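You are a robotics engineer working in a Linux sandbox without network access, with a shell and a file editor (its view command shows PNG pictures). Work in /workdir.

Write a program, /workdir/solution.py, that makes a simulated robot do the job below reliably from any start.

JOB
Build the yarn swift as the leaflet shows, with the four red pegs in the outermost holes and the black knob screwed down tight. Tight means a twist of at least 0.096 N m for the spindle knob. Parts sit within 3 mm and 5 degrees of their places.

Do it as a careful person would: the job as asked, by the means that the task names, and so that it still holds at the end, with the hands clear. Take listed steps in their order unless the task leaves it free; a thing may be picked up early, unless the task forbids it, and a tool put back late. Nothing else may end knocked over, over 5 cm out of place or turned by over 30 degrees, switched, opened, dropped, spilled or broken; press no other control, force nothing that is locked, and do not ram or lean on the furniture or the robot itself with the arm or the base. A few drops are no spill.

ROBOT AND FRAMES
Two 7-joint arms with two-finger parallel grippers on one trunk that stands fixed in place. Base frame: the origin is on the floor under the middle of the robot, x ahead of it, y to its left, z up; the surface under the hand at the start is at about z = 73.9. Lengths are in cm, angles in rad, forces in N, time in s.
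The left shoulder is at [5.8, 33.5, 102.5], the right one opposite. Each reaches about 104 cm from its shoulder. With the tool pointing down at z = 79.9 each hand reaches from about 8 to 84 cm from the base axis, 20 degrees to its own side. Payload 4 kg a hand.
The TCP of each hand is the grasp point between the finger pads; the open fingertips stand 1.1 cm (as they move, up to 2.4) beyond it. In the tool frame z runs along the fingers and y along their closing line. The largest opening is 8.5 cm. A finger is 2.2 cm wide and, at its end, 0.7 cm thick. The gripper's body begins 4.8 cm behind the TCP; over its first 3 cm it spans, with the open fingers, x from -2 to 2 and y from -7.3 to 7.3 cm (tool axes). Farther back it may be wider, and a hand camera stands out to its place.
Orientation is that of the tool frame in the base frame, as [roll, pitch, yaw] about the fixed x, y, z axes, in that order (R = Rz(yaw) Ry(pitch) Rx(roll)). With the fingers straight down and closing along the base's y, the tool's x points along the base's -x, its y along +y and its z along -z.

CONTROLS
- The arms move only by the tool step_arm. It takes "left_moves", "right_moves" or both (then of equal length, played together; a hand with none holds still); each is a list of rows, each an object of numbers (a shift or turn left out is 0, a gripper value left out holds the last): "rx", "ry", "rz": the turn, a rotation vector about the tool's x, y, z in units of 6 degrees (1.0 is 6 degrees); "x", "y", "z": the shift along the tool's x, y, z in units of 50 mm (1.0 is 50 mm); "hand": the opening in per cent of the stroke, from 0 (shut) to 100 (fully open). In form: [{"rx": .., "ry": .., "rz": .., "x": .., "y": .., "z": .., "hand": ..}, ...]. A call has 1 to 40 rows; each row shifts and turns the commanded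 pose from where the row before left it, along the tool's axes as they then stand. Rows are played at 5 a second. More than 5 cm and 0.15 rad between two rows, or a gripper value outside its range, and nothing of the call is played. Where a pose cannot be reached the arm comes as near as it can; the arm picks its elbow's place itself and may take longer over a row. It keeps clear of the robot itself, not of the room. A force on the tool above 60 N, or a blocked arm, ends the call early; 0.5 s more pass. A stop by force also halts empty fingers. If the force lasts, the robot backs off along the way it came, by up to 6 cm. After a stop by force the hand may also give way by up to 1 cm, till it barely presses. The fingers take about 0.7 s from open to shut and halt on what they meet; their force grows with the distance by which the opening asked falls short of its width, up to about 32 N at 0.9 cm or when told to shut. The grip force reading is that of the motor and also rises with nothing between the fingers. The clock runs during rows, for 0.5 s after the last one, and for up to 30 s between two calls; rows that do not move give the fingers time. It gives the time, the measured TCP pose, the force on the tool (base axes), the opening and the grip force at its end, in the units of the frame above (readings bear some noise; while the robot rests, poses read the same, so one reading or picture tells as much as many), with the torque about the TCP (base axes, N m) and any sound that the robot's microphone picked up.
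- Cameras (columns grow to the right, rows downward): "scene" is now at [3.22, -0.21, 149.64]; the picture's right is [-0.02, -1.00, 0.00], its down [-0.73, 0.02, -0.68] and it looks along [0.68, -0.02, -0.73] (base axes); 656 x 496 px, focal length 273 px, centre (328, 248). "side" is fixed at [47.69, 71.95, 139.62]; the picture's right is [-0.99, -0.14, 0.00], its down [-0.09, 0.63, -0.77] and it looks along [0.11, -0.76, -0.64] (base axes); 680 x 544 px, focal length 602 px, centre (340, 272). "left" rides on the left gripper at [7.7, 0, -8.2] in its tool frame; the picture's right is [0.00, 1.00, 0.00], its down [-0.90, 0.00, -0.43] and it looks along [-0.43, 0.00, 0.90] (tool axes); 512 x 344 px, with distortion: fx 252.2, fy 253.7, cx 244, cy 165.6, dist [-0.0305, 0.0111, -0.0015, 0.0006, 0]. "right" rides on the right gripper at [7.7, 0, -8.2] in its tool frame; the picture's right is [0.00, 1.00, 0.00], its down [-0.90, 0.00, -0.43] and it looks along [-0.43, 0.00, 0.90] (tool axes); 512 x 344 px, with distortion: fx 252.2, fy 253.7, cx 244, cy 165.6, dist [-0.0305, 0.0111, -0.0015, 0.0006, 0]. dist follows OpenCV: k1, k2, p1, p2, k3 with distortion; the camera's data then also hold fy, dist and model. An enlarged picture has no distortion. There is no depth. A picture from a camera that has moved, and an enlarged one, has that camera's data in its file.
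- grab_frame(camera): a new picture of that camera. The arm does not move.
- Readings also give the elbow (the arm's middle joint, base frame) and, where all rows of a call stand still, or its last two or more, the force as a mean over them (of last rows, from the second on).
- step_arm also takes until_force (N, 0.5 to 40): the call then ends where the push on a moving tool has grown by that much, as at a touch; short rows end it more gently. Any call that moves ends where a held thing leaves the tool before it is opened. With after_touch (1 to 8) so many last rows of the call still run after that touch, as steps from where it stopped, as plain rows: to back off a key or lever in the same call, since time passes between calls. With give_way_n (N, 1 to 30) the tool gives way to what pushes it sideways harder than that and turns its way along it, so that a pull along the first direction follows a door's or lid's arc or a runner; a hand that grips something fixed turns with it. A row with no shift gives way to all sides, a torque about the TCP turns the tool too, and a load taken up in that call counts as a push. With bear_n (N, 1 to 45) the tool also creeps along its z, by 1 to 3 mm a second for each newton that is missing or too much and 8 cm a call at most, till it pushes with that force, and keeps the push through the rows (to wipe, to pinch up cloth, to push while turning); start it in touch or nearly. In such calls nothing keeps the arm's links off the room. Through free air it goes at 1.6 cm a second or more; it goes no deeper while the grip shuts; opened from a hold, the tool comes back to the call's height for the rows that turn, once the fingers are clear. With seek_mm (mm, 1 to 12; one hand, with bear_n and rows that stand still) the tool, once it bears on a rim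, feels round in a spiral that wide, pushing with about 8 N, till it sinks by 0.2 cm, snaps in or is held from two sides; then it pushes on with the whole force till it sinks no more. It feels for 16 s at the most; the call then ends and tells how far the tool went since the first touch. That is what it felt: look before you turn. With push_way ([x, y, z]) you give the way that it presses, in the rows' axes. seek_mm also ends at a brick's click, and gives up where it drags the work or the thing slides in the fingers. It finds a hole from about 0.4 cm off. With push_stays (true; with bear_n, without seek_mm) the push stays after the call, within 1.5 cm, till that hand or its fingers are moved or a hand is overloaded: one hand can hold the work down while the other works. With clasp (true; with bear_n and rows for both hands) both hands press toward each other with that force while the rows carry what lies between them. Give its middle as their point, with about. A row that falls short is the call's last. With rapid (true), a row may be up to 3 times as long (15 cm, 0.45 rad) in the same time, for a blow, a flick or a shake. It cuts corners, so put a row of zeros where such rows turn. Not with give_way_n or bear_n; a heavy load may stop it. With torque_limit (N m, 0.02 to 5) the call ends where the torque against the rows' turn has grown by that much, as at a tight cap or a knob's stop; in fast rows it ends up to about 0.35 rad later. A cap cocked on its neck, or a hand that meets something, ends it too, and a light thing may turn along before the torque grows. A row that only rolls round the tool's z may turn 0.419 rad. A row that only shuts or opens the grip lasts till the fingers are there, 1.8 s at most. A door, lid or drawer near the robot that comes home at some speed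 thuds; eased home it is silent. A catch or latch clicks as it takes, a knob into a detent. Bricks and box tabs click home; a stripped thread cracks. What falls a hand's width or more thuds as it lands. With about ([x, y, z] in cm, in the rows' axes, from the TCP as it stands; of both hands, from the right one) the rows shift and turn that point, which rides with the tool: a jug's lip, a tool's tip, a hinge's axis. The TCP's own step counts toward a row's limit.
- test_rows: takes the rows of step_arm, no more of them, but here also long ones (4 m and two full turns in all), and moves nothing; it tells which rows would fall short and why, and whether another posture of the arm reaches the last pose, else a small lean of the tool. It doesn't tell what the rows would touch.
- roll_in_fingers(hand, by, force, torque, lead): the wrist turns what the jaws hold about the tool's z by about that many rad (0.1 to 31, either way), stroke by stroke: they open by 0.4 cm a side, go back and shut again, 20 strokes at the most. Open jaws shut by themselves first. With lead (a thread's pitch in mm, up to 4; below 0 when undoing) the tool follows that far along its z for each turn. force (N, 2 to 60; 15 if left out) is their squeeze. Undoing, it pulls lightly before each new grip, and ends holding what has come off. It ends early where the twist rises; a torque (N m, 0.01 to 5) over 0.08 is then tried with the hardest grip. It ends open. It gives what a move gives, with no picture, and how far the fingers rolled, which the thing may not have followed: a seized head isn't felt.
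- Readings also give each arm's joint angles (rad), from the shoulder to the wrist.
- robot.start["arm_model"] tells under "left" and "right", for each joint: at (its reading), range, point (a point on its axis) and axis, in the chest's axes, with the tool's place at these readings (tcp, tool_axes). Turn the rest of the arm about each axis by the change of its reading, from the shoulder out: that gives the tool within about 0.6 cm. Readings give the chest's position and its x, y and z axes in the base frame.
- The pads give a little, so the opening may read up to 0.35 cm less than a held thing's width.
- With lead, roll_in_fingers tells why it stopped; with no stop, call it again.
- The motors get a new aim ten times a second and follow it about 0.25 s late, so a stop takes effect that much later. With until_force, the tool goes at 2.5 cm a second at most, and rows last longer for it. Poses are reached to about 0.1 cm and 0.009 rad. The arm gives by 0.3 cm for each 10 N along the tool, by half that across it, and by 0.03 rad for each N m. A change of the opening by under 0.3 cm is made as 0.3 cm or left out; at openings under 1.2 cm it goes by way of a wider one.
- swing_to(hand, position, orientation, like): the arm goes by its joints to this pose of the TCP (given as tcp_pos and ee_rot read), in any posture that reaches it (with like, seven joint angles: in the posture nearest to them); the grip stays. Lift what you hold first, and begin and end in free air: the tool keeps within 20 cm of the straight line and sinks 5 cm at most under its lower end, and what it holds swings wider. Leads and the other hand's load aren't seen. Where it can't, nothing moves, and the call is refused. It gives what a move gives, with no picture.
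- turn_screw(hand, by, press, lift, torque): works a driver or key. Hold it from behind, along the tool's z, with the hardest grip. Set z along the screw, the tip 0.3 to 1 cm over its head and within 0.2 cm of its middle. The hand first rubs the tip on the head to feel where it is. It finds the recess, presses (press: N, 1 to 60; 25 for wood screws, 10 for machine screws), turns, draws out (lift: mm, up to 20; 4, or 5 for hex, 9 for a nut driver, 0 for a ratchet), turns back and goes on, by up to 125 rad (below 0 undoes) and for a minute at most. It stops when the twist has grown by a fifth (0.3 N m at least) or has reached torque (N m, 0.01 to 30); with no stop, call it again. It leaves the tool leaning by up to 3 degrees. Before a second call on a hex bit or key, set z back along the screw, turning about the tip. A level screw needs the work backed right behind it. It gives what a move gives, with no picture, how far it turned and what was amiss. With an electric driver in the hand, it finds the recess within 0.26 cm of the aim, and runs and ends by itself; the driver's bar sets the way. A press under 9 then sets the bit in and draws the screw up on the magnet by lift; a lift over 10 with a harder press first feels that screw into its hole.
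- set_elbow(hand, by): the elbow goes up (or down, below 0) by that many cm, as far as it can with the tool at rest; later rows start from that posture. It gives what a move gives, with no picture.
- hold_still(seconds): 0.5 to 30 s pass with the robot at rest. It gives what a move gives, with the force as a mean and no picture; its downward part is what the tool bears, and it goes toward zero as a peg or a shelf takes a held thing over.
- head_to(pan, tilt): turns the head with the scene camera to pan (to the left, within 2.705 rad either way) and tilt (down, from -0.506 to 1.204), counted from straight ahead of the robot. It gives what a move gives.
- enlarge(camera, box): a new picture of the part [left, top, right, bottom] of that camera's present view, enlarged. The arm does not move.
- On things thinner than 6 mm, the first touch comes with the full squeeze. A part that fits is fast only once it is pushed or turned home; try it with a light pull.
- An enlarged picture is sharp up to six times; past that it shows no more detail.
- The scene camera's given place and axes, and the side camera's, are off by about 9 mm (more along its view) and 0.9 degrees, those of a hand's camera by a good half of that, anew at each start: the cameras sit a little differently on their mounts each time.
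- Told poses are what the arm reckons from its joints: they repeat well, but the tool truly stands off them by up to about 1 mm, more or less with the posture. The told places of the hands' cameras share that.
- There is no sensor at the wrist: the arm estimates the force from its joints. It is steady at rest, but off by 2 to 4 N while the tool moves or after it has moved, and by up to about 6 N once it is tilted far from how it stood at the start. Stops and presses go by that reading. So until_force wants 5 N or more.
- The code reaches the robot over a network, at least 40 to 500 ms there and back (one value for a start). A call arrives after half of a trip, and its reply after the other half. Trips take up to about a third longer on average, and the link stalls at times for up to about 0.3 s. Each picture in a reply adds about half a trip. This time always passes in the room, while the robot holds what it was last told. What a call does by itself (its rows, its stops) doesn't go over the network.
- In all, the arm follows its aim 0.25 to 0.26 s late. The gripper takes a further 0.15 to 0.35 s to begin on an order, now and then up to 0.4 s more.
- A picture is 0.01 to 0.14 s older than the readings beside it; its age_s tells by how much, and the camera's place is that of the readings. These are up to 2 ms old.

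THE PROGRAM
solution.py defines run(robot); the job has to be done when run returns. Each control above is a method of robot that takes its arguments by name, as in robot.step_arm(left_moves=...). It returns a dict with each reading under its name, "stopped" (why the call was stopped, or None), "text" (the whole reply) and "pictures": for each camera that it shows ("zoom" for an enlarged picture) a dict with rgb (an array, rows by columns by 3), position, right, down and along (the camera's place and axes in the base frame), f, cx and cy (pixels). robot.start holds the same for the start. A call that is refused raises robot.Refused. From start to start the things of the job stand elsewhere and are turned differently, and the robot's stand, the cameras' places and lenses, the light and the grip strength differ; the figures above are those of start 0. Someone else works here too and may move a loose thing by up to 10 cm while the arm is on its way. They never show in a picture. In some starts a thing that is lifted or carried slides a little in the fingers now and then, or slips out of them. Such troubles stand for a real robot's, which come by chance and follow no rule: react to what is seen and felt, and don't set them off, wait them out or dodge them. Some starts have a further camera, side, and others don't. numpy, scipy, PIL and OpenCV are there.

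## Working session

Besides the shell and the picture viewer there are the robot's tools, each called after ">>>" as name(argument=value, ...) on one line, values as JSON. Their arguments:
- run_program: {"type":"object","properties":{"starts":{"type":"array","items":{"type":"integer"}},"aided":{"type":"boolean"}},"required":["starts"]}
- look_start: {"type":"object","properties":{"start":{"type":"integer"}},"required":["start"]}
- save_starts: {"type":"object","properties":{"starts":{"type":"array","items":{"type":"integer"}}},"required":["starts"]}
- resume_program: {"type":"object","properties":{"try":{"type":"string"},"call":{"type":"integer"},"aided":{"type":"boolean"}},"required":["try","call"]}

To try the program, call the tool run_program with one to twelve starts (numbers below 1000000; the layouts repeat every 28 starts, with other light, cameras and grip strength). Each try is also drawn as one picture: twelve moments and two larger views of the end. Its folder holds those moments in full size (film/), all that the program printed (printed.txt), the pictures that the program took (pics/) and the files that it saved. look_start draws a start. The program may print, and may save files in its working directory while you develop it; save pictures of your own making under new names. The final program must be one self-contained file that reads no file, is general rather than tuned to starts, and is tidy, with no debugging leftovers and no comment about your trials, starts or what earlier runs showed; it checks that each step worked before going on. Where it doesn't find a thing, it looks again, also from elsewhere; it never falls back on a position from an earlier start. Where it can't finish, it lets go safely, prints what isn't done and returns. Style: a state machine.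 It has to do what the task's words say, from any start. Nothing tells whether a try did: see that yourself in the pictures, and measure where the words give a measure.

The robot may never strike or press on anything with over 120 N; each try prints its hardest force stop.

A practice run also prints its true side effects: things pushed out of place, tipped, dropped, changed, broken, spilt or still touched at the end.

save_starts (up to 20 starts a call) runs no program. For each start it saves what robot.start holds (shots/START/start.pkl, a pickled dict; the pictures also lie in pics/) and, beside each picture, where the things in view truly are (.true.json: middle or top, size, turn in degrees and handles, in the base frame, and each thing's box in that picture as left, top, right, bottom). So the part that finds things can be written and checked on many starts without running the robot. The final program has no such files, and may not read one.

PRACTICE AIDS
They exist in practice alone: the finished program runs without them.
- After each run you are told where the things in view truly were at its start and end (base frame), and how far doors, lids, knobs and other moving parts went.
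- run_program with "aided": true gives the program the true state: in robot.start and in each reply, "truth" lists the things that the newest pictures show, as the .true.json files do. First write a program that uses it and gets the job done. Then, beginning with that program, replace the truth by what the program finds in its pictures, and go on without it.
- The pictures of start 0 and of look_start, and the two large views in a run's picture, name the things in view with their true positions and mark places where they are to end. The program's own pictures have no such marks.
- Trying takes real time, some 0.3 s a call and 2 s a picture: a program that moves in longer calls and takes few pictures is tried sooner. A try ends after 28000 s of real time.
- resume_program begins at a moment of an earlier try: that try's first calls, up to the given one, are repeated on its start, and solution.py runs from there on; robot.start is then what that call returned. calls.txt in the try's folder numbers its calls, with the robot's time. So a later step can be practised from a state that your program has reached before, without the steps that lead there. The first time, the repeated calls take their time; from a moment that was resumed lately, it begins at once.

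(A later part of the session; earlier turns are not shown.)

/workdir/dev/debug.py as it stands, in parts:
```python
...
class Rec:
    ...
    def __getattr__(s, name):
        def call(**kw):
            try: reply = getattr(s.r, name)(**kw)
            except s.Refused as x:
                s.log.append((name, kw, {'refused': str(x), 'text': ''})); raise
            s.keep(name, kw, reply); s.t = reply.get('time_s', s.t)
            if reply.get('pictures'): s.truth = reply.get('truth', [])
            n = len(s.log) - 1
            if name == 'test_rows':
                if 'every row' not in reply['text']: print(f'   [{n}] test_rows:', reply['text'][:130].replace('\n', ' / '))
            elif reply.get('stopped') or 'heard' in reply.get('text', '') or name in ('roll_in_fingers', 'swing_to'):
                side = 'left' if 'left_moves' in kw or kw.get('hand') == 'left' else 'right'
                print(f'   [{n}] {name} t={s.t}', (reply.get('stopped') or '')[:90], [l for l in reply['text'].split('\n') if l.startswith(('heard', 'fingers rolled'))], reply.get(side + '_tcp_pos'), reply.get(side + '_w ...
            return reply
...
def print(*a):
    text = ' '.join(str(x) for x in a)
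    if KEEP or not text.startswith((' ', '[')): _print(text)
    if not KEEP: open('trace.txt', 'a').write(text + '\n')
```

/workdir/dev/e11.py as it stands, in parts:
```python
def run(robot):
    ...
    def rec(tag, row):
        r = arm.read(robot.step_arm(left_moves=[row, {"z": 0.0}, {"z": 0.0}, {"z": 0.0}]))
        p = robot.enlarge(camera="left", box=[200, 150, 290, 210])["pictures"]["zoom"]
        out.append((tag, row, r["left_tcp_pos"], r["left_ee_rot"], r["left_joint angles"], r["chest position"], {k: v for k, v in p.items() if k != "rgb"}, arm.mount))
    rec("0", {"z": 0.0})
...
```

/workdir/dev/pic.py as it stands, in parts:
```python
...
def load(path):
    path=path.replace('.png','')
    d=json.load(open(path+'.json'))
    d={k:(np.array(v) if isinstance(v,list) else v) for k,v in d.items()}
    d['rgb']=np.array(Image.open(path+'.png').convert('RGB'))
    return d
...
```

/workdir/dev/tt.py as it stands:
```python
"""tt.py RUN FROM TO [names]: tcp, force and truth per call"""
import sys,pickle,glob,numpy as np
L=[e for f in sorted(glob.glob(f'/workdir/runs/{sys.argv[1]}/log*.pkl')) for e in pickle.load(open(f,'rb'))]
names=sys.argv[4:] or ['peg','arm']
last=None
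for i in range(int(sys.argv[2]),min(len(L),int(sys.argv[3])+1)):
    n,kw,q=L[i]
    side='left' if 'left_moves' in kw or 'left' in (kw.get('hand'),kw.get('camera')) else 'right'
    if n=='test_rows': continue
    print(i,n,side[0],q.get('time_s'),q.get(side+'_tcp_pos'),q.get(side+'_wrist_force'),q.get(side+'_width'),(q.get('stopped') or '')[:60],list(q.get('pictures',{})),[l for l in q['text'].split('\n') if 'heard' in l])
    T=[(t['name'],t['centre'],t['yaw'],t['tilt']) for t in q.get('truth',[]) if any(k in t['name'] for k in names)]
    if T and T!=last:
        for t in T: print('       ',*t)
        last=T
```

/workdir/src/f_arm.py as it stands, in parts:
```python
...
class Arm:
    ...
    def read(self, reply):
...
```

```bash
cd /workdir; cp -r src dev/src_025
cat > dev/cyc.py <<'E'
import pickle,glob,numpy as np,sys
C=[dict(c,run=f.split('/')[-2]) for f in sorted(glob.glob(f'/workdir/runs/{sys.argv[1]}/cyc.pkl')) for c in pickle.load(open(f,'rb'))]
def tab(name,f,C=C):
    d={}
    for c in C: d.setdefault(f(c),[]).append(c)
    print(name,' | '.join(f"{k}: {sum(c['thrown'] for c in v)}+{sum(abs(c['dyaw'] or 0)>=3 for c in v)}/{len(v)}" for k,v in sorted(d.items())))
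E
cat > dev/t3.py <<'E'
exec(open('/workdir/dev/cyc.py').read())
tab('all',lambda c:0)
for k in ('style','tilt','dz','off','up'): tab(k,lambda c:c[k])
tab('way',lambda c:c['way'] if c['tilt'] else -1)
tab('run',lambda c:c['run'][9:])
tab('mvz',lambda c:round(round(c['mv'][2]/0.05)*0.05,2))
tab('rad',lambda c:round(round(c['rad']/0.05)*0.05,2))
for s in 'AB':
  for t in (0,1,1.5): tab(f'{s} tilt{t} dz',lambda c:c['dz'],[c for c in C if c['style']==s and c['tilt']==t])
for c in C:
    if c['thrown']: print(c['run'][9:],c['call'],c['style'],c['tilt'],c['way'],c['mv'],c['rad'],c['rot'][:2],c['radial'],c['bars'][2]!=c['bars'][1],c['up'])
E
python3 dev/t3.py '025*'
```

```text
all 0: 37+34/763
style A: 20+19/400 | B: 17+15/363
tilt 0.0: 9+11/373 | 1.0: 12+11/196 | 1.5: 16+12/194
dz -0.1: 6+7/148 | 0.0: 7+10/303 | 0.1: 10+5/163 | 0.2: 14+12/149
off -0.1: 8+15/196 | 0.0: 19+12/397 | 0.1: 10+7/170
up 0: 32+31/645 | 1: 5+3/118
way -1: 9+11/373 | 0: 4+4/106 | 1: 9+9/92 | 2: 5+3/87 | 3: 10+7/105
run 1: 4+6/58 | 11: 3+2/39 | 30: 1+7/78 | 32: 3+1/99 | 33: 1+4/46 | 34: 5+0/101 | 38: 4+2/39 | 43: 4+0/11 | 44: 4+1/104 | 46: 3+3/45 | 47: 2+6/58 | 8: 3+2/85
mvz -0.2: 0+1/5 | -0.15: 2+0/21 | -0.1: 3+3/85 | -0.05: 3+5/93 | 0.0: 2+4/182 | 0.05: 4+4/99 | 0.1: 6+4/108 | 0.15: 5+5/48 | 0.2: 8+7/95 | 0.25: 4+1/27
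rad -0.2: 0+0/1 | -0.15: 0+0/17 | -0.1: 3+4/72 | -0.05: 6+6/130 | 0.0: 16+14/313 | 0.05: 11+8/146 | 0.1: 0+2/66 | 0.15: 1+0/18
A tilt0 dz -0.1: 1+1/36 | 0.0: 1+1/80 | 0.1: 3+1/47 | 0.2: 1+5/37
A tilt1 dz -0.1: 0+2/26 | 0.0: 1+2/33 | 0.1: 1+0/24 | 0.2: 4+0/17
A tilt1.5 dz -0.1: 2+2/17 | 0.0: 2+2/45 | 0.1: 2+1/22 | 0.2: 2+2/16
B tilt0 dz -0.1: 0+0/30 | 0.0: 1+1/74 | 0.1: 1+1/34 | 0.2: 1+1/35
B tilt1 dz -0.1: 2+2/20 | 0.0: 1+2/36 | 0.1: 0+0/17 | 0.2: 3+3/23
B tilt1.5 dz -0.1: 1+0/19 | 0.0: 1+2/35 | 0.1: 3+2/19 | 0.2: 3+1/21
1 911 B 0.0 1 [-0.021, -0.009, 0.105] 0.023 [0.09, -0.22] -0.24 False 0
1 1004 B 1.0 3 [0.066, -0.007, 0.204] -0.065 [0.08, -1.17] -0.11 False 0
1 1262 B 1.0 0 [0.002, 0.016, -0.039] -0.015 [0.84, 0.14] -0.83 True 0
1 1434 B 1.0 0 [-0.01, -0.052, 0.204] 0.018 [1.0, -0.18] -0.14 True 0
11 814 A 1.0 2 [-0.04, 0.026, 0.234] 0.03 [-0.72, -0.05] 1.0 True 0
11 971 A 1.5 3 [0.003, 0.03, -0.013] 0.005 [0.32, -1.55] 0.27 True 0
11 1220 B 1.0 3 [-0.031, -0.025, 0.253] 0.017 [-0.12, -1.11] 0.43 True 0
30 1251 A 1.0 1 [0.021, 0.0, -0.047] 0.018 [0.18, 1.1] -0.5 True 1
32 543 A 0.0 0 [0.056, 0.016, -0.038] 0.037 [-0.2, 0.09] 0.92 True 0
32 835 B 0.0 0 [-0.049, -0.035, 0.174] 0.025 [0.14, 0.07] -0.98 True 0
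32 1416 B 1.5 1 [-0.03, 0.077, 0.112] -0.08 [-0.24, 1.88] -1.0 True 1
33 868 B 1.5 3 [0.036, 0.031, 0.05] -0.025 [-0.26, -1.53] -0.99 True 1
34 555 B 0.0 3 [-0.057, 0.013, 0.194] 0.056 [-0.07, -0.15] 0.5 True 0
34 856 A 0.0 0 [0.0, 0.006, -0.111] 0.005 [-0.01, 0.01] 0.84 True 0
34 1107 A 1.0 2 [-0.034, 0.009, 0.203] 0.035 [-1.16, -0.25] 0.29 True 0
34 1282 A 1.0 1 [0.061, 0.045, 0.211] 0.005 [0.11, 0.99] 0.84 True 0
34 1505 A 1.5 1 [0.061, 0.049, 0.002] 0.031 [-0.02, 1.53] 0.96 True 0
38 551 B 1.5 1 [-0.024, 0.014, 0.076] 0.027 [-0.11, 1.35] 0.47 True 0
38 655 A 1.5 2 [-0.07, 0.02, 0.21] -0.035 [-1.45, 0.27] -0.97 True 0
38 895 A 0.0 0 [0.033, -0.035, 0.073] 0.038 [-0.2, -0.03] -1.0 True 0
38 1142 A 1.0 0 [0.021, -0.015, 0.249] 0.024 [1.17, 0.16] -0.81 False 0
43 490 B 1.0 0 [-0.011, 0.012, -0.123] 0.016 [0.8, 0.1] 0.53 True 0
43 608 A 1.5 2 [-0.056, 0.003, 0.234] 0.053 [-1.37, 0.03] 0.37 True 0
43 703 B 1.0 1 [0.032, -0.064, 0.038] -0.061 [0.1, 1.15] 0.53 True 0
43 798 A 0.0 0 [0.024, -0.024, 0.181] -0.031 [0.01, -0.02] 0.34 True 0
44 574 A 0.0 0 [-0.046, 0.008, 0.13] 0.045 [-0.06, -0.14] 0.41 True 0
44 682 B 1.5 3 [0.034, -0.023, -0.154] 0.033 [-0.21, -1.73] -0.94 True 0
44 1260 B 1.5 3 [0.022, -0.007, 0.061] 0.014 [-0.02, -1.57] -0.95 True 1
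44 1460 B 1.5 3 [0.033, 0.068, 0.162] 0.047 [0.2, -1.41] 0.9 False 0
46 678 A 1.5 3 [0.066, -0.07, 0.082] -0.096 [0.0, -1.48] 0.79 True 0
46 806 A 1.5 1 [-0.055, -0.064, -0.102] 0.006 [-0.25, 1.85] 0.6 True 0
46 1121 B 1.5 3 [-0.129, 0.033, 0.132] 0.129 [-0.03, -1.37] 0.48 True 0
47 612 A 1.5 1 [-0.02, -0.007, -0.142] 0.004 [0.03, 1.78] 0.88 True 0
47 1086 A 1.5 3 [0.022, 0.018, 0.083] -0.021 [0.14, -1.43] -0.99 True 0
8 698 A 1.0 1 [-0.008, -0.042, 0.154] -0.043 [0.02, 0.72] 0.98 True 0
8 915 B 1.5 2 [0.013, -0.057, 0.217] -0.059 [-1.3, -0.1] 0.96 True 0
8 1404 A 0.0 3 [-0.061, 0.054, 0.085] -0.08 [-0.24, -0.16] -0.8 True 1
```

```bash
cd /workdir
grep -B8 -m1 "sticks" runs/025_start1/trace.txt | cut -c1-250; grep -B5 -m1 "sticks" runs/025_start30/trace.txt | cut -c1-250;  grep -B5 -m1 "sticks" runs/025_start46/trace.txt | cut -c1-250; echo; grep -B14 -m1 "do not agree" runs/025_start30/trace.txt | cut -c1-200
```

```text
   [157] #71 way [-0.06 -0.01  0.09] tcpz 84.74 pressed 0.00 tip [-0.1  0. ] q[0.99]
   [160] #72 way [-0.07 -0.    0.19] tcpz 84.65 pressed 0.00 tip [-0.4  0. ] q[0.99]
   [163] #73 way [-0.06  0.01  0.29] tcpz 84.52 pressed 0.00 tip [-0.3  0. ] q[0.99]
   [166] #74 way [-0.07  0.    0.4 ] tcpz 84.45 pressed 0.00 tip [-0.3  0. ] q[1.]
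[166] t=252.4 SEAT collar right
   [167] step_arm t=255.1 stopped in row 4 (right hand): the force on the tool changed by as much as was asked; the  [] [61.95, 2.74, 83.51] [1.4, 0.5, 1.3] 3.23
   [168] step_arm t=256.5 stopped in row 3 (right hand): the force on the tool changed by as much as was asked; the  [] [61.94, 2.74, 83.51] [1.1, 0.2, 0.7] 3.23
   [169] step_arm t=257.9 stopped in row 3 (right hand): the force on the tool changed by as much as was asked; the  [] [61.95, 2.75, 83.5] [-0.1, 1.3, 1.2] 3.23
seat: the collar sticks on the spindle
   [157] #70 way [-0.02  0.    0.33] tcpz 84.89 pressed 0.00 tip [-0.2 -0.1] q[1.]
[157] t=205.8 SEAT collar right
   [158] step_arm t=207.9 stopped in row 5 (right hand): the force on the tool changed by as much as was asked; the  [] [59.26, 0.59, 83.87] [1.0, 1.5, 1.0] 3.2
   [159] step_arm t=209.1 stopped in row 3 (right hand): the force on the tool changed by as much as was asked; the  [] [59.26, 0.58, 83.87] [0.5, 0.5, 0.6] 3.2
   [160] step_arm t=210.4 stopped in row 3 (right hand): the force on the tool changed by as much as was asked; the  [] [59.25, 0.59, 83.86] [0.6, 0.3, 0.5] 3.2
seat: the collar sticks on the spindle
   [181] #74 way [ 0.02 -0.01  0.32] tcpz 83.36 pressed 0.00 tip [0.4 0. ] q[0.97]
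[181] t=204.7 SEAT pale left
   [182] step_arm t=206.6 stopped in row 5 (left hand): the force on the tool changed by as much as was asked; the c [] [67.89, 18.66, 82.32] [-1.0, -0.6, 1.4] 3.04
   [183] step_arm t=207.8 stopped in row 3 (left hand): the force on the tool changed by as much as was asked; the c [] [67.87, 18.68, 82.31] [0.0, -1.1, 1.1] 3.04
   [184] step_arm t=209.0 stopped in row 3 (left hand): the force on the tool changed by as much as was asked; the c [] [67.86, 18.68, 82.3] [0.9, -0.9, 0.9] 3.04
seat: the pale sticks on the spindle

[0] t=0 CALIBRATE foot left
   [9] #1 fit_whole_bar s pale q0.72 moved [ 0.07 -0.01 -0.04] err [ 0.56 -4.33 -0.15] tilt 0.5/0 dyaw -1.2
   [9] #2 fit_whole_bar s pale q0.73 moved [-0.04  0.    0.  ] err [ 1.39  3.27 -0.1 ] tilt 0.5/0 dyaw -1.2
   [10] #5 fit_whole_bar s dark q0.74 moved [-0.05 -0.    0.03] err [ 0.68  3.82 -0.31] tilt 0.7/0 dyaw -1.4
   [13] #6 fit_whole_bar l pale q0.64 moved [-1.71  0.92  2.3 ] err [-0.29  0.39  1.46] tilt 0.7/0 dyaw 0.5
   [13] #7 fit_whole_bar l pale q0.59 moved [0.32 0.41 0.94] err [-0.39 -3.    2.41] tilt 0.5/0 dyaw 0.4
   [13] #8 fit_whole_bar l pale q0.66 moved [0.11 0.43 0.93] err [0.24 4.62 2.39] tilt 0.7/0 dyaw 0.4
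   [16] #9 calibrate_arm l pale q0.67 moved [ 0.46 -1.39 -0.23] err [0.69 3.23 2.16] tilt 0.0/0 dyaw 0.1
   [19] #10 calibrate_arm l pale q0.70 moved [ 1.07  0.2  -0.27] err [1.16 3.88 1.67] tilt 0.9/0 dyaw 0.1
   [22] #11 calibrate_arm l pale q0.59 moved [ 0.05 -0.02  0.11] err [0.31 3.82 0.24] tilt 0.0/0 dyaw -0.0
   [25] #12 calibrate_arm l pale q0.55 moved [-1.2  -0.11  0.07] err [-0.95  3.73  0.21] tilt 0.0/0 dyaw -0.3
calibrate: the left camera's views of the pale arm do not agree
```

```bash
cd /workdir && cat > dev/jj.py <<'E'
"""jj.py RUN SIDE FROM TO: joints per call"""
import sys,pickle,glob,numpy as np
a,b=int(sys.argv[3]),int(sys.argv[4]); s=sys.argv[2]; last=None
for k in range(a//150,b//150+1):
  for i,(n,kw,q) in enumerate(pickle.load(open(f'/workdir/runs/{sys.argv[1]}/log{k:02d}.pkl','rb')),k*150):
    if a<=i<=b:
        j=q.get(s+'_joint angles')
        if 'refused' in q: print(i,n,q['refused'])
        elif j and (last is None or abs(np.subtract(j,last)).max()>0.02): print(i,n,q['time_s'],np.round(j,1).tolist(),np.round(q[s+'_tcp_pos']).tolist(),np.round(q[s+'_elbow']).tolist(),(q['stopped'] or '')[:80]); last=j
E
python3 dev/jj.py 025_start11 left 0 100; python3 dev/jj.py 025_start1 left 20 60; grep -c swing_to runs/025*/trace.txt
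```

```text
0 start 0.0 [0.3, 0.6, 0.7, 1.3, -0.4, 1.3, -2.8] [58.0, 37.0, 99.0] [29.0, 26.0, 137.0] 
3 step_arm 7.6 [-0.3, 0.0, 0.4, 1.8, -0.0, 1.3, 0.4] [30.0, 55.0, 105.0] [8.0, 34.0, 144.0] 
12 step_arm 25.9 [0.3, 0.1, -0.3, 1.9, 0.3, 0.9, -0.8] [43.0, 16.0, 103.0] [10.0, 32.0, 144.0] 
15 step_arm 30.3 [1.2, 0.4, 0.7, 2.4, 0.9, -0.4, -0.9] [41.0, 6.0, 87.0] [13.0, 17.0, 141.0] 
18 step_arm 36.0 [1.0, 0.6, 0.5, 1.6, 2.8, -1.0, -1.1] [44.0, 1.0, 88.0] [19.0, 12.0, 136.0] 
21 step_arm 41.0 [1.0, 1.0, 0.9, 1.1, 2.5, -1.5, -2.7] [49.0, -1.0, 87.0] [24.0, 2.0, 125.0] 
25 step_arm 44.7 [1.2, 0.5, 1.1, 2.2, 2.3, -0.6, -2.3] [43.0, 17.0, 88.0] [14.0, 15.0, 140.0] 
27 step_arm 47.1 [1.4, 0.4, 1.3, 2.1, 2.5, -0.8, -2.5] [43.0, 17.0, 94.0] [10.0, 17.0, 141.0] 
29 step_arm 51.0 [0.6, 0.3, 1.7, 1.8, 2.9, -1.4, -2.4] [30.0, 55.0, 105.0] [16.0, 27.0, 143.0] 
30 swing_to it found no way there; nothing moved
37 step_arm 62.8 [1.6, 1.0, 2.1, 1.9, 2.2, -1.5, -2.6] [43.0, 16.0, 103.0] [7.0, -2.0, 126.0] 
40 step_arm 66.5 [1.6, 0.9, 1.6, 2.4, 1.4, -1.1, -1.5] [41.0, 6.0, 87.0] [5.0, -2.0, 127.0] 
43 step_arm 71.8 [1.4, 1.0, 1.4, 1.6, 2.2, -1.4, -0.6] [44.0, 1.0, 89.0] [13.0, -1.0, 126.0] 
46 step_arm 76.9 [1.2, 1.2, 1.5, 1.1, 2.0, -1.8, -2.5] [49.0, -1.0, 87.0] [23.0, -3.0, 115.0] 
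50 step_arm 80.5 [1.3, 1.1, 1.8, 2.2, 1.8, -1.4, -1.8] [44.0, 18.0, 88.0] [16.0, -3.0, 122.0] 
52 step_arm 82.9 [1.4, 1.0, 1.9, 2.1, 2.0, -1.4, -1.9] [44.0, 18.0, 93.0] [14.0, -2.0, 125.0] 
54 step_arm 86.8 [0.4, 0.6, 1.9, 1.8, 2.6, -1.6, -2.0] [30.0, 55.0, 105.0] [28.0, 24.0, 137.0] 
55 swing_to it found no way there; nothing moved
62 step_arm 98.5 [1.5, 1.1, 2.3, 1.9, 2.1, -1.7, -2.5] [43.0, 16.0, 103.0] [12.0, -5.0, 120.0] 
65 step_arm 102.3 [1.6, 1.3, 1.9, 2.4, 1.4, -1.6, -1.6] [41.0, 6.0, 87.0] [7.0, -8.0, 113.0] 
68 step_arm 107.5 [1.4, 1.2, 1.6, 1.6, 2.0, -1.6, -0.5] [44.0, 1.0, 88.0] [13.0, -6.0, 118.0] 
71 step_arm 112.6 [1.2, 1.2, 1.5, 1.1, 2.0, -1.8, -2.5] [49.0, -1.0, 87.0] [23.0, -3.0, 116.0] 
75 step_arm 116.2 [1.3, 1.0, 1.8, 2.2, 1.8, -1.3, -1.8] [43.0, 18.0, 88.0] [15.0, -2.0, 123.0] 
77 step_arm 118.6 [1.4, 1.0, 1.9, 2.1, 2.0, -1.4, -1.9] [43.0, 18.0, 94.0] [13.0, -1.0, 126.0] 
79 step_arm 122.5 [0.5, 0.6, 1.9, 1.8, 2.6, -1.5, -2.0] [30.0, 55.0, 105.0] [27.0, 24.0, 138.0] 
80 swing_to it found no way there; nothing moved
87 step_arm 134.3 [1.4, 1.1, 2.3, 1.9, 2.0, -1.7, -2.5] [43.0, 16.0, 103.0] [12.0, -5.0, 120.0] 
90 step_arm 138.1 [1.6, 1.3, 1.9, 2.4, 1.4, -1.6, -1.6] [41.0, 6.0, 87.0] [7.0, -8.0, 111.0] 
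93 step_arm 143.4 [1.4, 1.2, 1.7, 1.6, 1.9, -1.7, -0.5] [44.0, 1.0, 88.0] [13.0, -6.0, 117.0] 
96 step_arm 148.5 [1.2, 1.2, 1.5, 1.1, 2.0, -1.8, -2.5] [49.0, -1.0, 87.0] [23.0, -3.0, 115.0] 
100 step_arm 152.1 [1.4, 1.0, 1.7, 2.2, 1.9, -1.3, -1.9] [43.0, 17.0, 88.0] [15.0, -2.0, 124.0] 
21 step_arm 42.7 [0.5, 1.0, 0.9, 1.1, 2.5, -1.6, -2.7] [60.0, 24.0, 89.0] [37.0, 16.0, 126.0] 
25 step_arm 46.3 [1.0, 0.6, 0.9, 1.8, 2.4, -0.7, -2.5] [52.0, 10.0, 88.0] [19.0, 12.0, 136.0] 
27 step_arm 48.7 [1.1, 0.5, 0.9, 1.8, 2.5, -0.9, -2.6] [52.0, 10.0, 94.0] [17.0, 14.0, 138.0] 
29 step_arm 53.1 [0.6, 0.3, 1.7, 1.8, 2.8, -1.4, -2.3] [30.0, 55.0, 105.0] [19.0, 26.0, 142.0] 
30 swing_to it found no way there; nothing moved
37 step_arm 65.5 [1.4, 0.9, 1.8, 1.6, 2.1, -1.4, -2.6] [52.0, 9.0, 103.0] [12.0, 0.0, 128.0] 
40 step_arm 69.4 [1.1, 0.8, 1.5, 2.4, 1.3, -1.0, -1.4] [50.0, 26.0, 88.0] [21.0, 5.0, 130.0] 
43 step_arm 74.7 [0.9, 0.9, 1.3, 1.6, 2.3, -1.3, -0.7] [55.0, 24.0, 90.0] [28.0, 9.0, 129.0] 
46 step_arm 79.8 [0.7, 1.2, 1.4, 1.1, 2.1, -1.8, -2.5] [60.0, 24.0, 89.0] [38.0, 10.0, 118.0] 
50 step_arm 83.4 [1.3, 1.1, 1.6, 1.8, 1.8, -1.3, -2.1] [52.0, 10.0, 88.0] [18.0, -2.0, 122.0] 
52 step_arm 85.9 [1.3, 1.0, 1.7, 1.8, 1.9, -1.4, -2.2] [52.0, 10.0, 94.0] [17.0, -1.0, 125.0] 
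54 step_arm 90.3 [0.5, 0.6, 1.9, 1.8, 2.6, -1.5, -2.0] [30.0, 55.0, 105.0] [27.0, 24.0, 138.0] 
55 swing_to 103.6 [-0.9, 0.1, -0.2, 1.8, 0.0, 1.3, 0.4] [30.0, 55.0, 105.0] [7.0, 35.0, 144.0] 
runs/025_start1/trace.txt:1
runs/025_start11/trace.txt:1
runs/025_start30/trace.txt:0
runs/025_start32/trace.txt:0
runs/025_start33/trace.txt:0
runs/025_start34/trace.txt:1
runs/025_start38/trace.txt:0
runs/025_start43/trace.txt:0
runs/025_start44/trace.txt:0
runs/025_start46/trace.txt:0
runs/025_start47/trace.txt:0
runs/025_start8/trace.txt:1
```

```bash
cd /workdir && grep -n -B6 -m1 "fell short$" runs/025_start38/trace.txt | cut -c1-220; n=$(grep -A1 -m1 "fell short$" runs/025_start38/trace.txt | tail -1 | sed 's/^\[\([0-9]*\).*/\1/'); python3 dev/jj.py 025_start38 left $((n-8)) $((n+3)); for s in 34 46 47; do grep -B3 -m1 "line_up: the pale is not seen" runs/025_start$s/trace.txt | cut -c1-200; done; python3 - <<'E'
import re,glob
from collections import Counter
for f in sorted(glob.glob('/workdir/runs/02[345]*/trace.txt')):
    t=open(f).read(); out=[]
    for m in re.finditer(r'way \[(.*?)\] tcpz (\S+).*\n\[\d+\] t=\S+ SEAT (collar|pale|dark|knob).*\n((?:   .*\n)*)',t):
        e=float(m.group(1).split()[2]); z=float(m.group(2))
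        st=[round(e+z-float(x),2) for x in re.findall(r'step_arm.*?\] \[\S+, \S+, (\S+)\] \[',m.group(4))]
        if st: out.append((m.group(3),st))
    print(f.split('/')[-2],out)
E
```

```text
447-   [1173] #561 sight l peg q0.56 moved [-0.13 -1.06 -0.38] err [-1.3   0.52 -2.54] tilt 86.6/135
448-   [1174] #563 identify l peg q0.70 moved [-0.81 -0.5   0.47] err [-1.13  0.14 -1.89] tilt 96.8/135
449-   [1174] #564 identify l peg q0.58 moved [-1.16 -0.64  0.52] err [-1.48  0.01 -1.84] tilt 85.4/135
450-fetch: no hand can take the peg 2 where it is to go
451-[1174] t=1616.7 RECOVER peg 2 left
452-[1175] t=1620.9 SURVEY peg 2 left
453:survey: the left arm fell short
1170 step_arm 1612.7 [0.2, 0.7, -0.2, 1.0, -0.3, 1.2, 1.1] [65.0, 6.0, 102.0] [33.0, 29.0, 135.0] 
1171 step_arm 1616.7 [0.2, 1.2, 0.2, 0.6, -0.2, 1.9, 0.1] [58.0, 27.0, 85.0] [45.0, 27.0, 118.0] 
1176 step_arm 1622.6 [0.1, 1.1, 0.1, 0.6, -0.1, 2.0, 0.0] [58.0, 27.0, 91.0] [44.0, 29.0, 120.0] 
   watcher 38 cm, -0 deg
   [1355] #399 measure l peg q0.85 moved [ 0.04  0.02 -0.08] err [-0.06  0.08  0.04] tilt 0.5/0
   [1355] #400 measure l pale q0.52 moved [ 0.24 -0.52  0.05] err [ 0.22 -0.51  0.17] tilt 0.4/0 dyaw 0.7
line_up: the pale is not seen clearly
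[1146] t=1407.2 LINE_UP peg 2 left
   placing [59.5  30.47 84.62] h-37 l37
   [1156] #389 __init__ r pale q0.48 moved [ 0.47 -0.22 -0.05] err [ 0.59 -0.35 -0.02] tilt 4.9/0 dyaw -10.0
line_up: the pale is not seen clearly
[946] t=1179.7 LINE_UP peg 1 right
   placing [74.75  5.79 84.61] h0 l-28
   [957] #307 __init__ l pale q0.24 moved [-0.82 -0.47  0.11] err [-0.75 -0.55 -0.02] tilt 0.2/0 dyaw 5.7
line_up: the pale is not seen clearly
023_start0 []
023_start12 []
023_start13 [('pale', [1.6]), ('dark', [1.54])]
023_start17 []
023_start7 []
023_start9 []
024_start1 []
024_start10 [('pale', [1.45])]
024_start11 []
024_start15 []
024_start16 []
024_start18 [('collar', [1.41])]
024_start19 [('collar', [1.37, 1.46])]
024_start2 [('collar', [1.44, 1.43])]
024_start4 []
024_start5 [('collar', [1.36])]
024_start6 []
024_start8 []
025_start1 [('collar', [1.34, 1.34, 1.35]), ('collar', [1.33, 1.33, 1.33]), ('collar', [1.34, 1.34, 1.34]), ('collar', [1.3, 1.31, 1.35]), ('collar', [1.33, 1.38])]
025_start11 []
025_start30 [('collar', [1.35, 1.35, 1.36]), ('collar', [1.36, 1.36, 1.36]), ('collar', [1.37]), ('pale', [1.35, 1.38, 1.39]), ('pale', [1.47])]
025_start32 []
025_start33 []
025_start34 []
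025_start38 [('pale', [1.38])]
025_start43 []
025_start44 [('collar', [1.38])]
025_start46 [('collar', [1.35, 1.4]), ('pale', [1.36, 1.37, 1.38])]
025_start47 [('collar', [1.37, 1.39])]
025_start8 [('collar', [1.36]), ('dark', [1.32, 1.33, 1.36])]
```

```bash
cd /workdir && awk '/^\[11[2-9][0-9]\]|^   (grasp|placing)/ || /\[11[2-9][0-9]\]/' runs/025_start46/trace.txt | grep -v CYC | tail -42 | grep -v "^   \(grasp\|placing\).*xx" | cut -c1-170 | tail -26; python3 dev/tt.py 025_start46 1141 1150 'pale' | cut -c1-130; echo; sed -n '/^\[9[1-3][0-9]\].*CHOOSE/,/^line_up/p' runs/025_start47/trace.txt | cut -c1-170 | head -14; python3 dev/tt.py 025_start47 938 952 'pale' | cut -c1-130
```

```text
   [1125] #380 height_of r peg q0.93 moved [ 0.02 -0.03  0.04] err [-0.03  0.07  0.  ] tilt 0.2/0
[1125] t=1377.1 SURVEY peg 1 left
   [1134] #382 sighting s pale q1.00 moved [-0.08  0.16 -0.11] err [ 0.04  0.03 -0.08] tilt 0.1/0 dyaw 0.2
   [1134] #383 sighting s dark q0.96 moved [-0.02  0.16 -0.21] err [ 0.1   0.03 -0.18] tilt 0.1/0 dyaw 0.1
   [1138] #387 confirm s peg q0.72 moved [-0.01  0.01 -0.01] err [-1.47  0.24  0.81] tilt 85.5/90
[1138] t=1390.8 CHOOSE peg 1 left
[1139] t=1390.8 FETCH peg 2 left
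   grasp left [76.52  1.15 76.37] h11 l-55
   [1144] #388 sight l peg q0.94 moved [ 0.21  0.04 -0.17] err [ 0.02  0.14 -0.07] tilt 91.8/90
[1146] t=1407.2 LINE_UP peg 2 left
   placing [59.5  30.47 84.62] h-37 l37
   [1156] #389 __init__ r pale q0.48 moved [ 0.47 -0.22 -0.05] err [ 0.59 -0.35 -0.02] tilt 4.9/0 dyaw -10.0
[1156] t=1425.9 RECOVER peg 2 left
[1160] t=1435.4 SET_DOWN peg 2 left spot [54.16 37.92 73.91] axis [0. 0. 1.]
   placing [55.51 37.15 80.37] h-34 l37
   [1168] #390 sight l peg q0.36 moved [ 1.24 -0.88 -0.46] err [-1.93  1.5   3.07] tilt 0.3/90
   [1169] #392 identify l peg q0.56 moved [ 1.6  -1.16 -0.08] err [-0.02  0.07 -0.09] tilt 91.3/90
   [1169] #393 identify l peg q1.00 moved [ 1.62 -1.18  0.03] err [0.01 0.05 0.03] tilt 90.0/90
[1169] t=1443.4 SURVEY peg 2 left spot [54.16 37.92 73.91] axis [0. 0. 1.]
   [1175] #395 sighting s pale q0.22 moved [-0.07  0.08  0.04] err [ 0.05 -0.05  0.06] tilt 0.6/0 dyaw -11.8
   [1175] #396 sighting s pale q0.85 moved [-0.1   0.19 -0.05] err [ 0.02  0.06 -0.02] tilt 0.1/0 dyaw 0.1
   [1175] #397 sighting s dark q0.96 moved [-0.15  0.17 -0.03] err [-0.03  0.04  0.  ] tilt 0.2/0 dyaw -0.2
   [1176] #398 confirm s peg q0.33 moved [-0.47  0.9  -0.52] err [ 4.14 -2.85  1.72] tilt 0.0/90
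   [1179] #401 confirm s peg q0.70 moved [ 0.01  0.01 -0.02] err [-1.45  0.23  0.81] tilt 85.6/90
   [1180] #404 identify s peg q0.88 moved [ 0.47 -0.15  0.02] err [-0.18 -0.01  0.09] tilt 89.0/90
[1180] t=1449.5 CHOOSE peg 2 left spot [54.16 37.92 73.91] axis [0. 0. 1.]
1141 step_arm l 1395.3 [30.12, 55.21, 104.9] [-1.2, -0.4, 0.0] 3.12  [] []
        pale swift arm [70.5, 17.0, 78.5] -50.0 0
1142 step_arm l 1400.6 [76.45, 1.08, 83.89] [1.8, 0.4, 1.9] 3.12  [] []
1143 enlarge l None None None None  ['zoom'] []
1144 enlarge l None None None None  ['zoom'] []
1145 step_arm l 1405.8 [76.81, 1.15, 76.28] [1.2, 0.4, 1.9] 3.12  [] []
1146 step_arm l 1407.2 [76.81, 1.15, 76.3] [1.0, 0.3, 2.2] 1.52  [] []
1148 step_arm l 1411.4 [76.86, 1.16, 78.32] [2.3, 0.3, 1.0] 1.52  [] []
1149 step_arm l 1413.6 [76.84, 1.15, 90.51] [0.9, 1.1, 2.0] 1.52  [] []
        pale swift arm [70.5, 17.0, 78.5] -38.0 0
1150 step_arm l 1418.1 [55.41, 33.99, 90.4] [-0.6, -0.2, 0.7] 1.52  [] []

[922] t=1161.5 CHOOSE peg 1 left
   [923] test_rows: left hand would fall short: row 6, 7, 8, 9 (row 6: the arm would meet the other arm; short by 8.1 cm and 0.087 rad; no clear postu
   [924] test_rows: left hand would fall short: row 6, 7, 8, 9 (row 6: the arm would meet the other arm; short by 11.4 cm and 0.07 rad; no clear postu
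   [925] test_rows: left hand would fall short: row 5, 6, 7, 8, 9 (row 5: the arm would meet the other arm; short by 8.5 cm and 0.052 rad; no clear po
   [926] test_rows: left hand would fall short: row 5, 6, 7, 8, 9 (row 5: the arm would meet the other arm; short by 10.1 cm and 0.052 rad; no clear p
[927] t=1161.5 FETCH peg 1 left
   [928] test_rows: left hand would fall short: row 6, 7, 8, 9 (row 6: the arm would meet the other arm; short by 8.1 cm and 0.087 rad; no clear postu
   [929] test_rows: left hand would fall short: row 6, 7, 8, 9 (row 6: the arm would meet the other arm; short by 11.4 cm and 0.07 rad; no clear postu
   [930] test_rows: left hand would fall short: row 5, 6, 7, 8, 9 (row 5: the arm would meet the other arm; short by 8.5 cm and 0.052 rad; no clear po
   [931] test_rows: left hand would fall short: row 5, 6, 7, 8, 9 (row 5: the arm would meet the other arm; short by 10.1 cm and 0.052 rad; no clear p
   grasp right [75.96  6.08 85.45] h1 l-28
   [936] #299 sight r peg q0.49 moved [ 0.33  0.17 -0.01] err [0.83 0.24 0.21] tilt 0.0/11
   [937] #300 identify r peg q0.59 moved [ 1.11 -0.05 -0.75] err [ 0.72  0.19 -0.1 ] tilt 0.0/11
   [938] test_rows: left hand would fall short: row 6, 7, 8, 9 (row 6: the arm would meet the other arm; short by 2.9 cm and 0.035 rad; no clear postu
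941 step_arm r 1172.1 [76.14, 6.18, 93.8] [-0.8, 1.4, -0.4] 3.17  [] []
        pale swift arm [62.7, 21.4, 80.2] -52.0 0
942 enlarge r None None None None  ['zoom'] []
943 enlarge r None None None None  ['zoom'] []
944 enlarge r None None None None  ['zoom'] []
945 step_arm r 1178.2 [76.23, 6.23, 85.27] [-1.2, 1.6, 0.7] 3.17  [] []
946 step_arm r 1179.7 [76.06, 6.51, 85.25] [-2.3, 2.5, -0.3] 1.63  [] []
        pale swift arm [62.8, 21.3, 80.2] -52.0 1
948 step_arm r 1183.7 [76.04, 6.68, 86.92] [-2.8, 3.8, -3.0] 1.63  [] []
        pale swift arm [62.7, 21.4, 80.3] -52.0 4
949 step_arm r 1185.1 [76.06, 6.72, 87.0] [-2.8, 3.7, -3.9] 1.63  [] []
950 step_arm r 1186.9 [71.16, 3.14, 88.53] [-0.2, 1.0, -2.5] 1.63  [] []
        pale swift arm [62.7, 21.4, 80.2] -60.0 0
951 step_arm r 1188.3 [70.93, 3.6, 88.29] [0.3, -0.5, -1.5] 1.63  [] []
```

```bash
cd /workdir && python3 - <<'E'
import re,glob,numpy as np
R=[]
for f in sorted(glob.glob('/workdir/runs/02[345]*/trace.txt')):
    t=open(f).read()
    for m in re.finditer(r'way \[(.*?)\] tcpz (\S+).*\n\[\d+\] t=\S+ SEAT (collar|pale|dark).*\n((?:   .*\n)*)',t):
        w=np.array(m.group(1).split(),float); R.append((m.group(3),w[0],w[1],m.group(4).count('step_arm')))
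for k in ('collar','pale','dark'):
    print(k,'caught',[(float(x),float(y),n) for kk,x,y,n in R if kk==k and n])
    P=np.array([(x,y) for kk,x,y,n in R if kk==k and not n]); print('  free',len(P),P.mean(0).round(3),P.std(0).round(3),np.sort(np.hypot(*P.T))[-6:].round(2))
E
python3 dev/f.py 025_start34 400
```

```text
collar caught [(0.02, -0.06, 1), (-0.03, 0.03, 2), (-0.0, 0.02, 2), (0.06, 0.01, 1), (-0.07, 0.0, 3), (-0.0, 0.04, 3), (-0.07, -0.01, 3), (-0.04, -0.01, 3), (-0.03, 0.02, 2), (-0.02, 0.0, 3), (-0.0, 0.0, 3), (-0.02, 0.0, 1), (-0.02, -0.02, 1), (-0.01, -0.03, 2), (0.03, -0.03, 2), (0.05, 0.03, 1)]
  free 18 [-0.006 -0.001] [0.033 0.039] [0.06 0.06 0.06 0.06 0.06 0.09]
pale caught [(-0.01, 0.0, 1), (-0.01, 0.05, 1), (0.04, -0.02, 3), (0.01, -0.02, 1), (0.06, -0.03, 1), (0.02, -0.01, 3)]
  free 24 [0.    0.018] [0.035 0.036] [0.06 0.07 0.08 0.08 0.09 0.11]
dark caught [(-0.02, -0.05, 1), (-0.06, -0.05, 3)]
  free 26 [-0.002 -0.   ] [0.04  0.035] [0.07 0.08 0.08 0.08 0.09 0.11]
```

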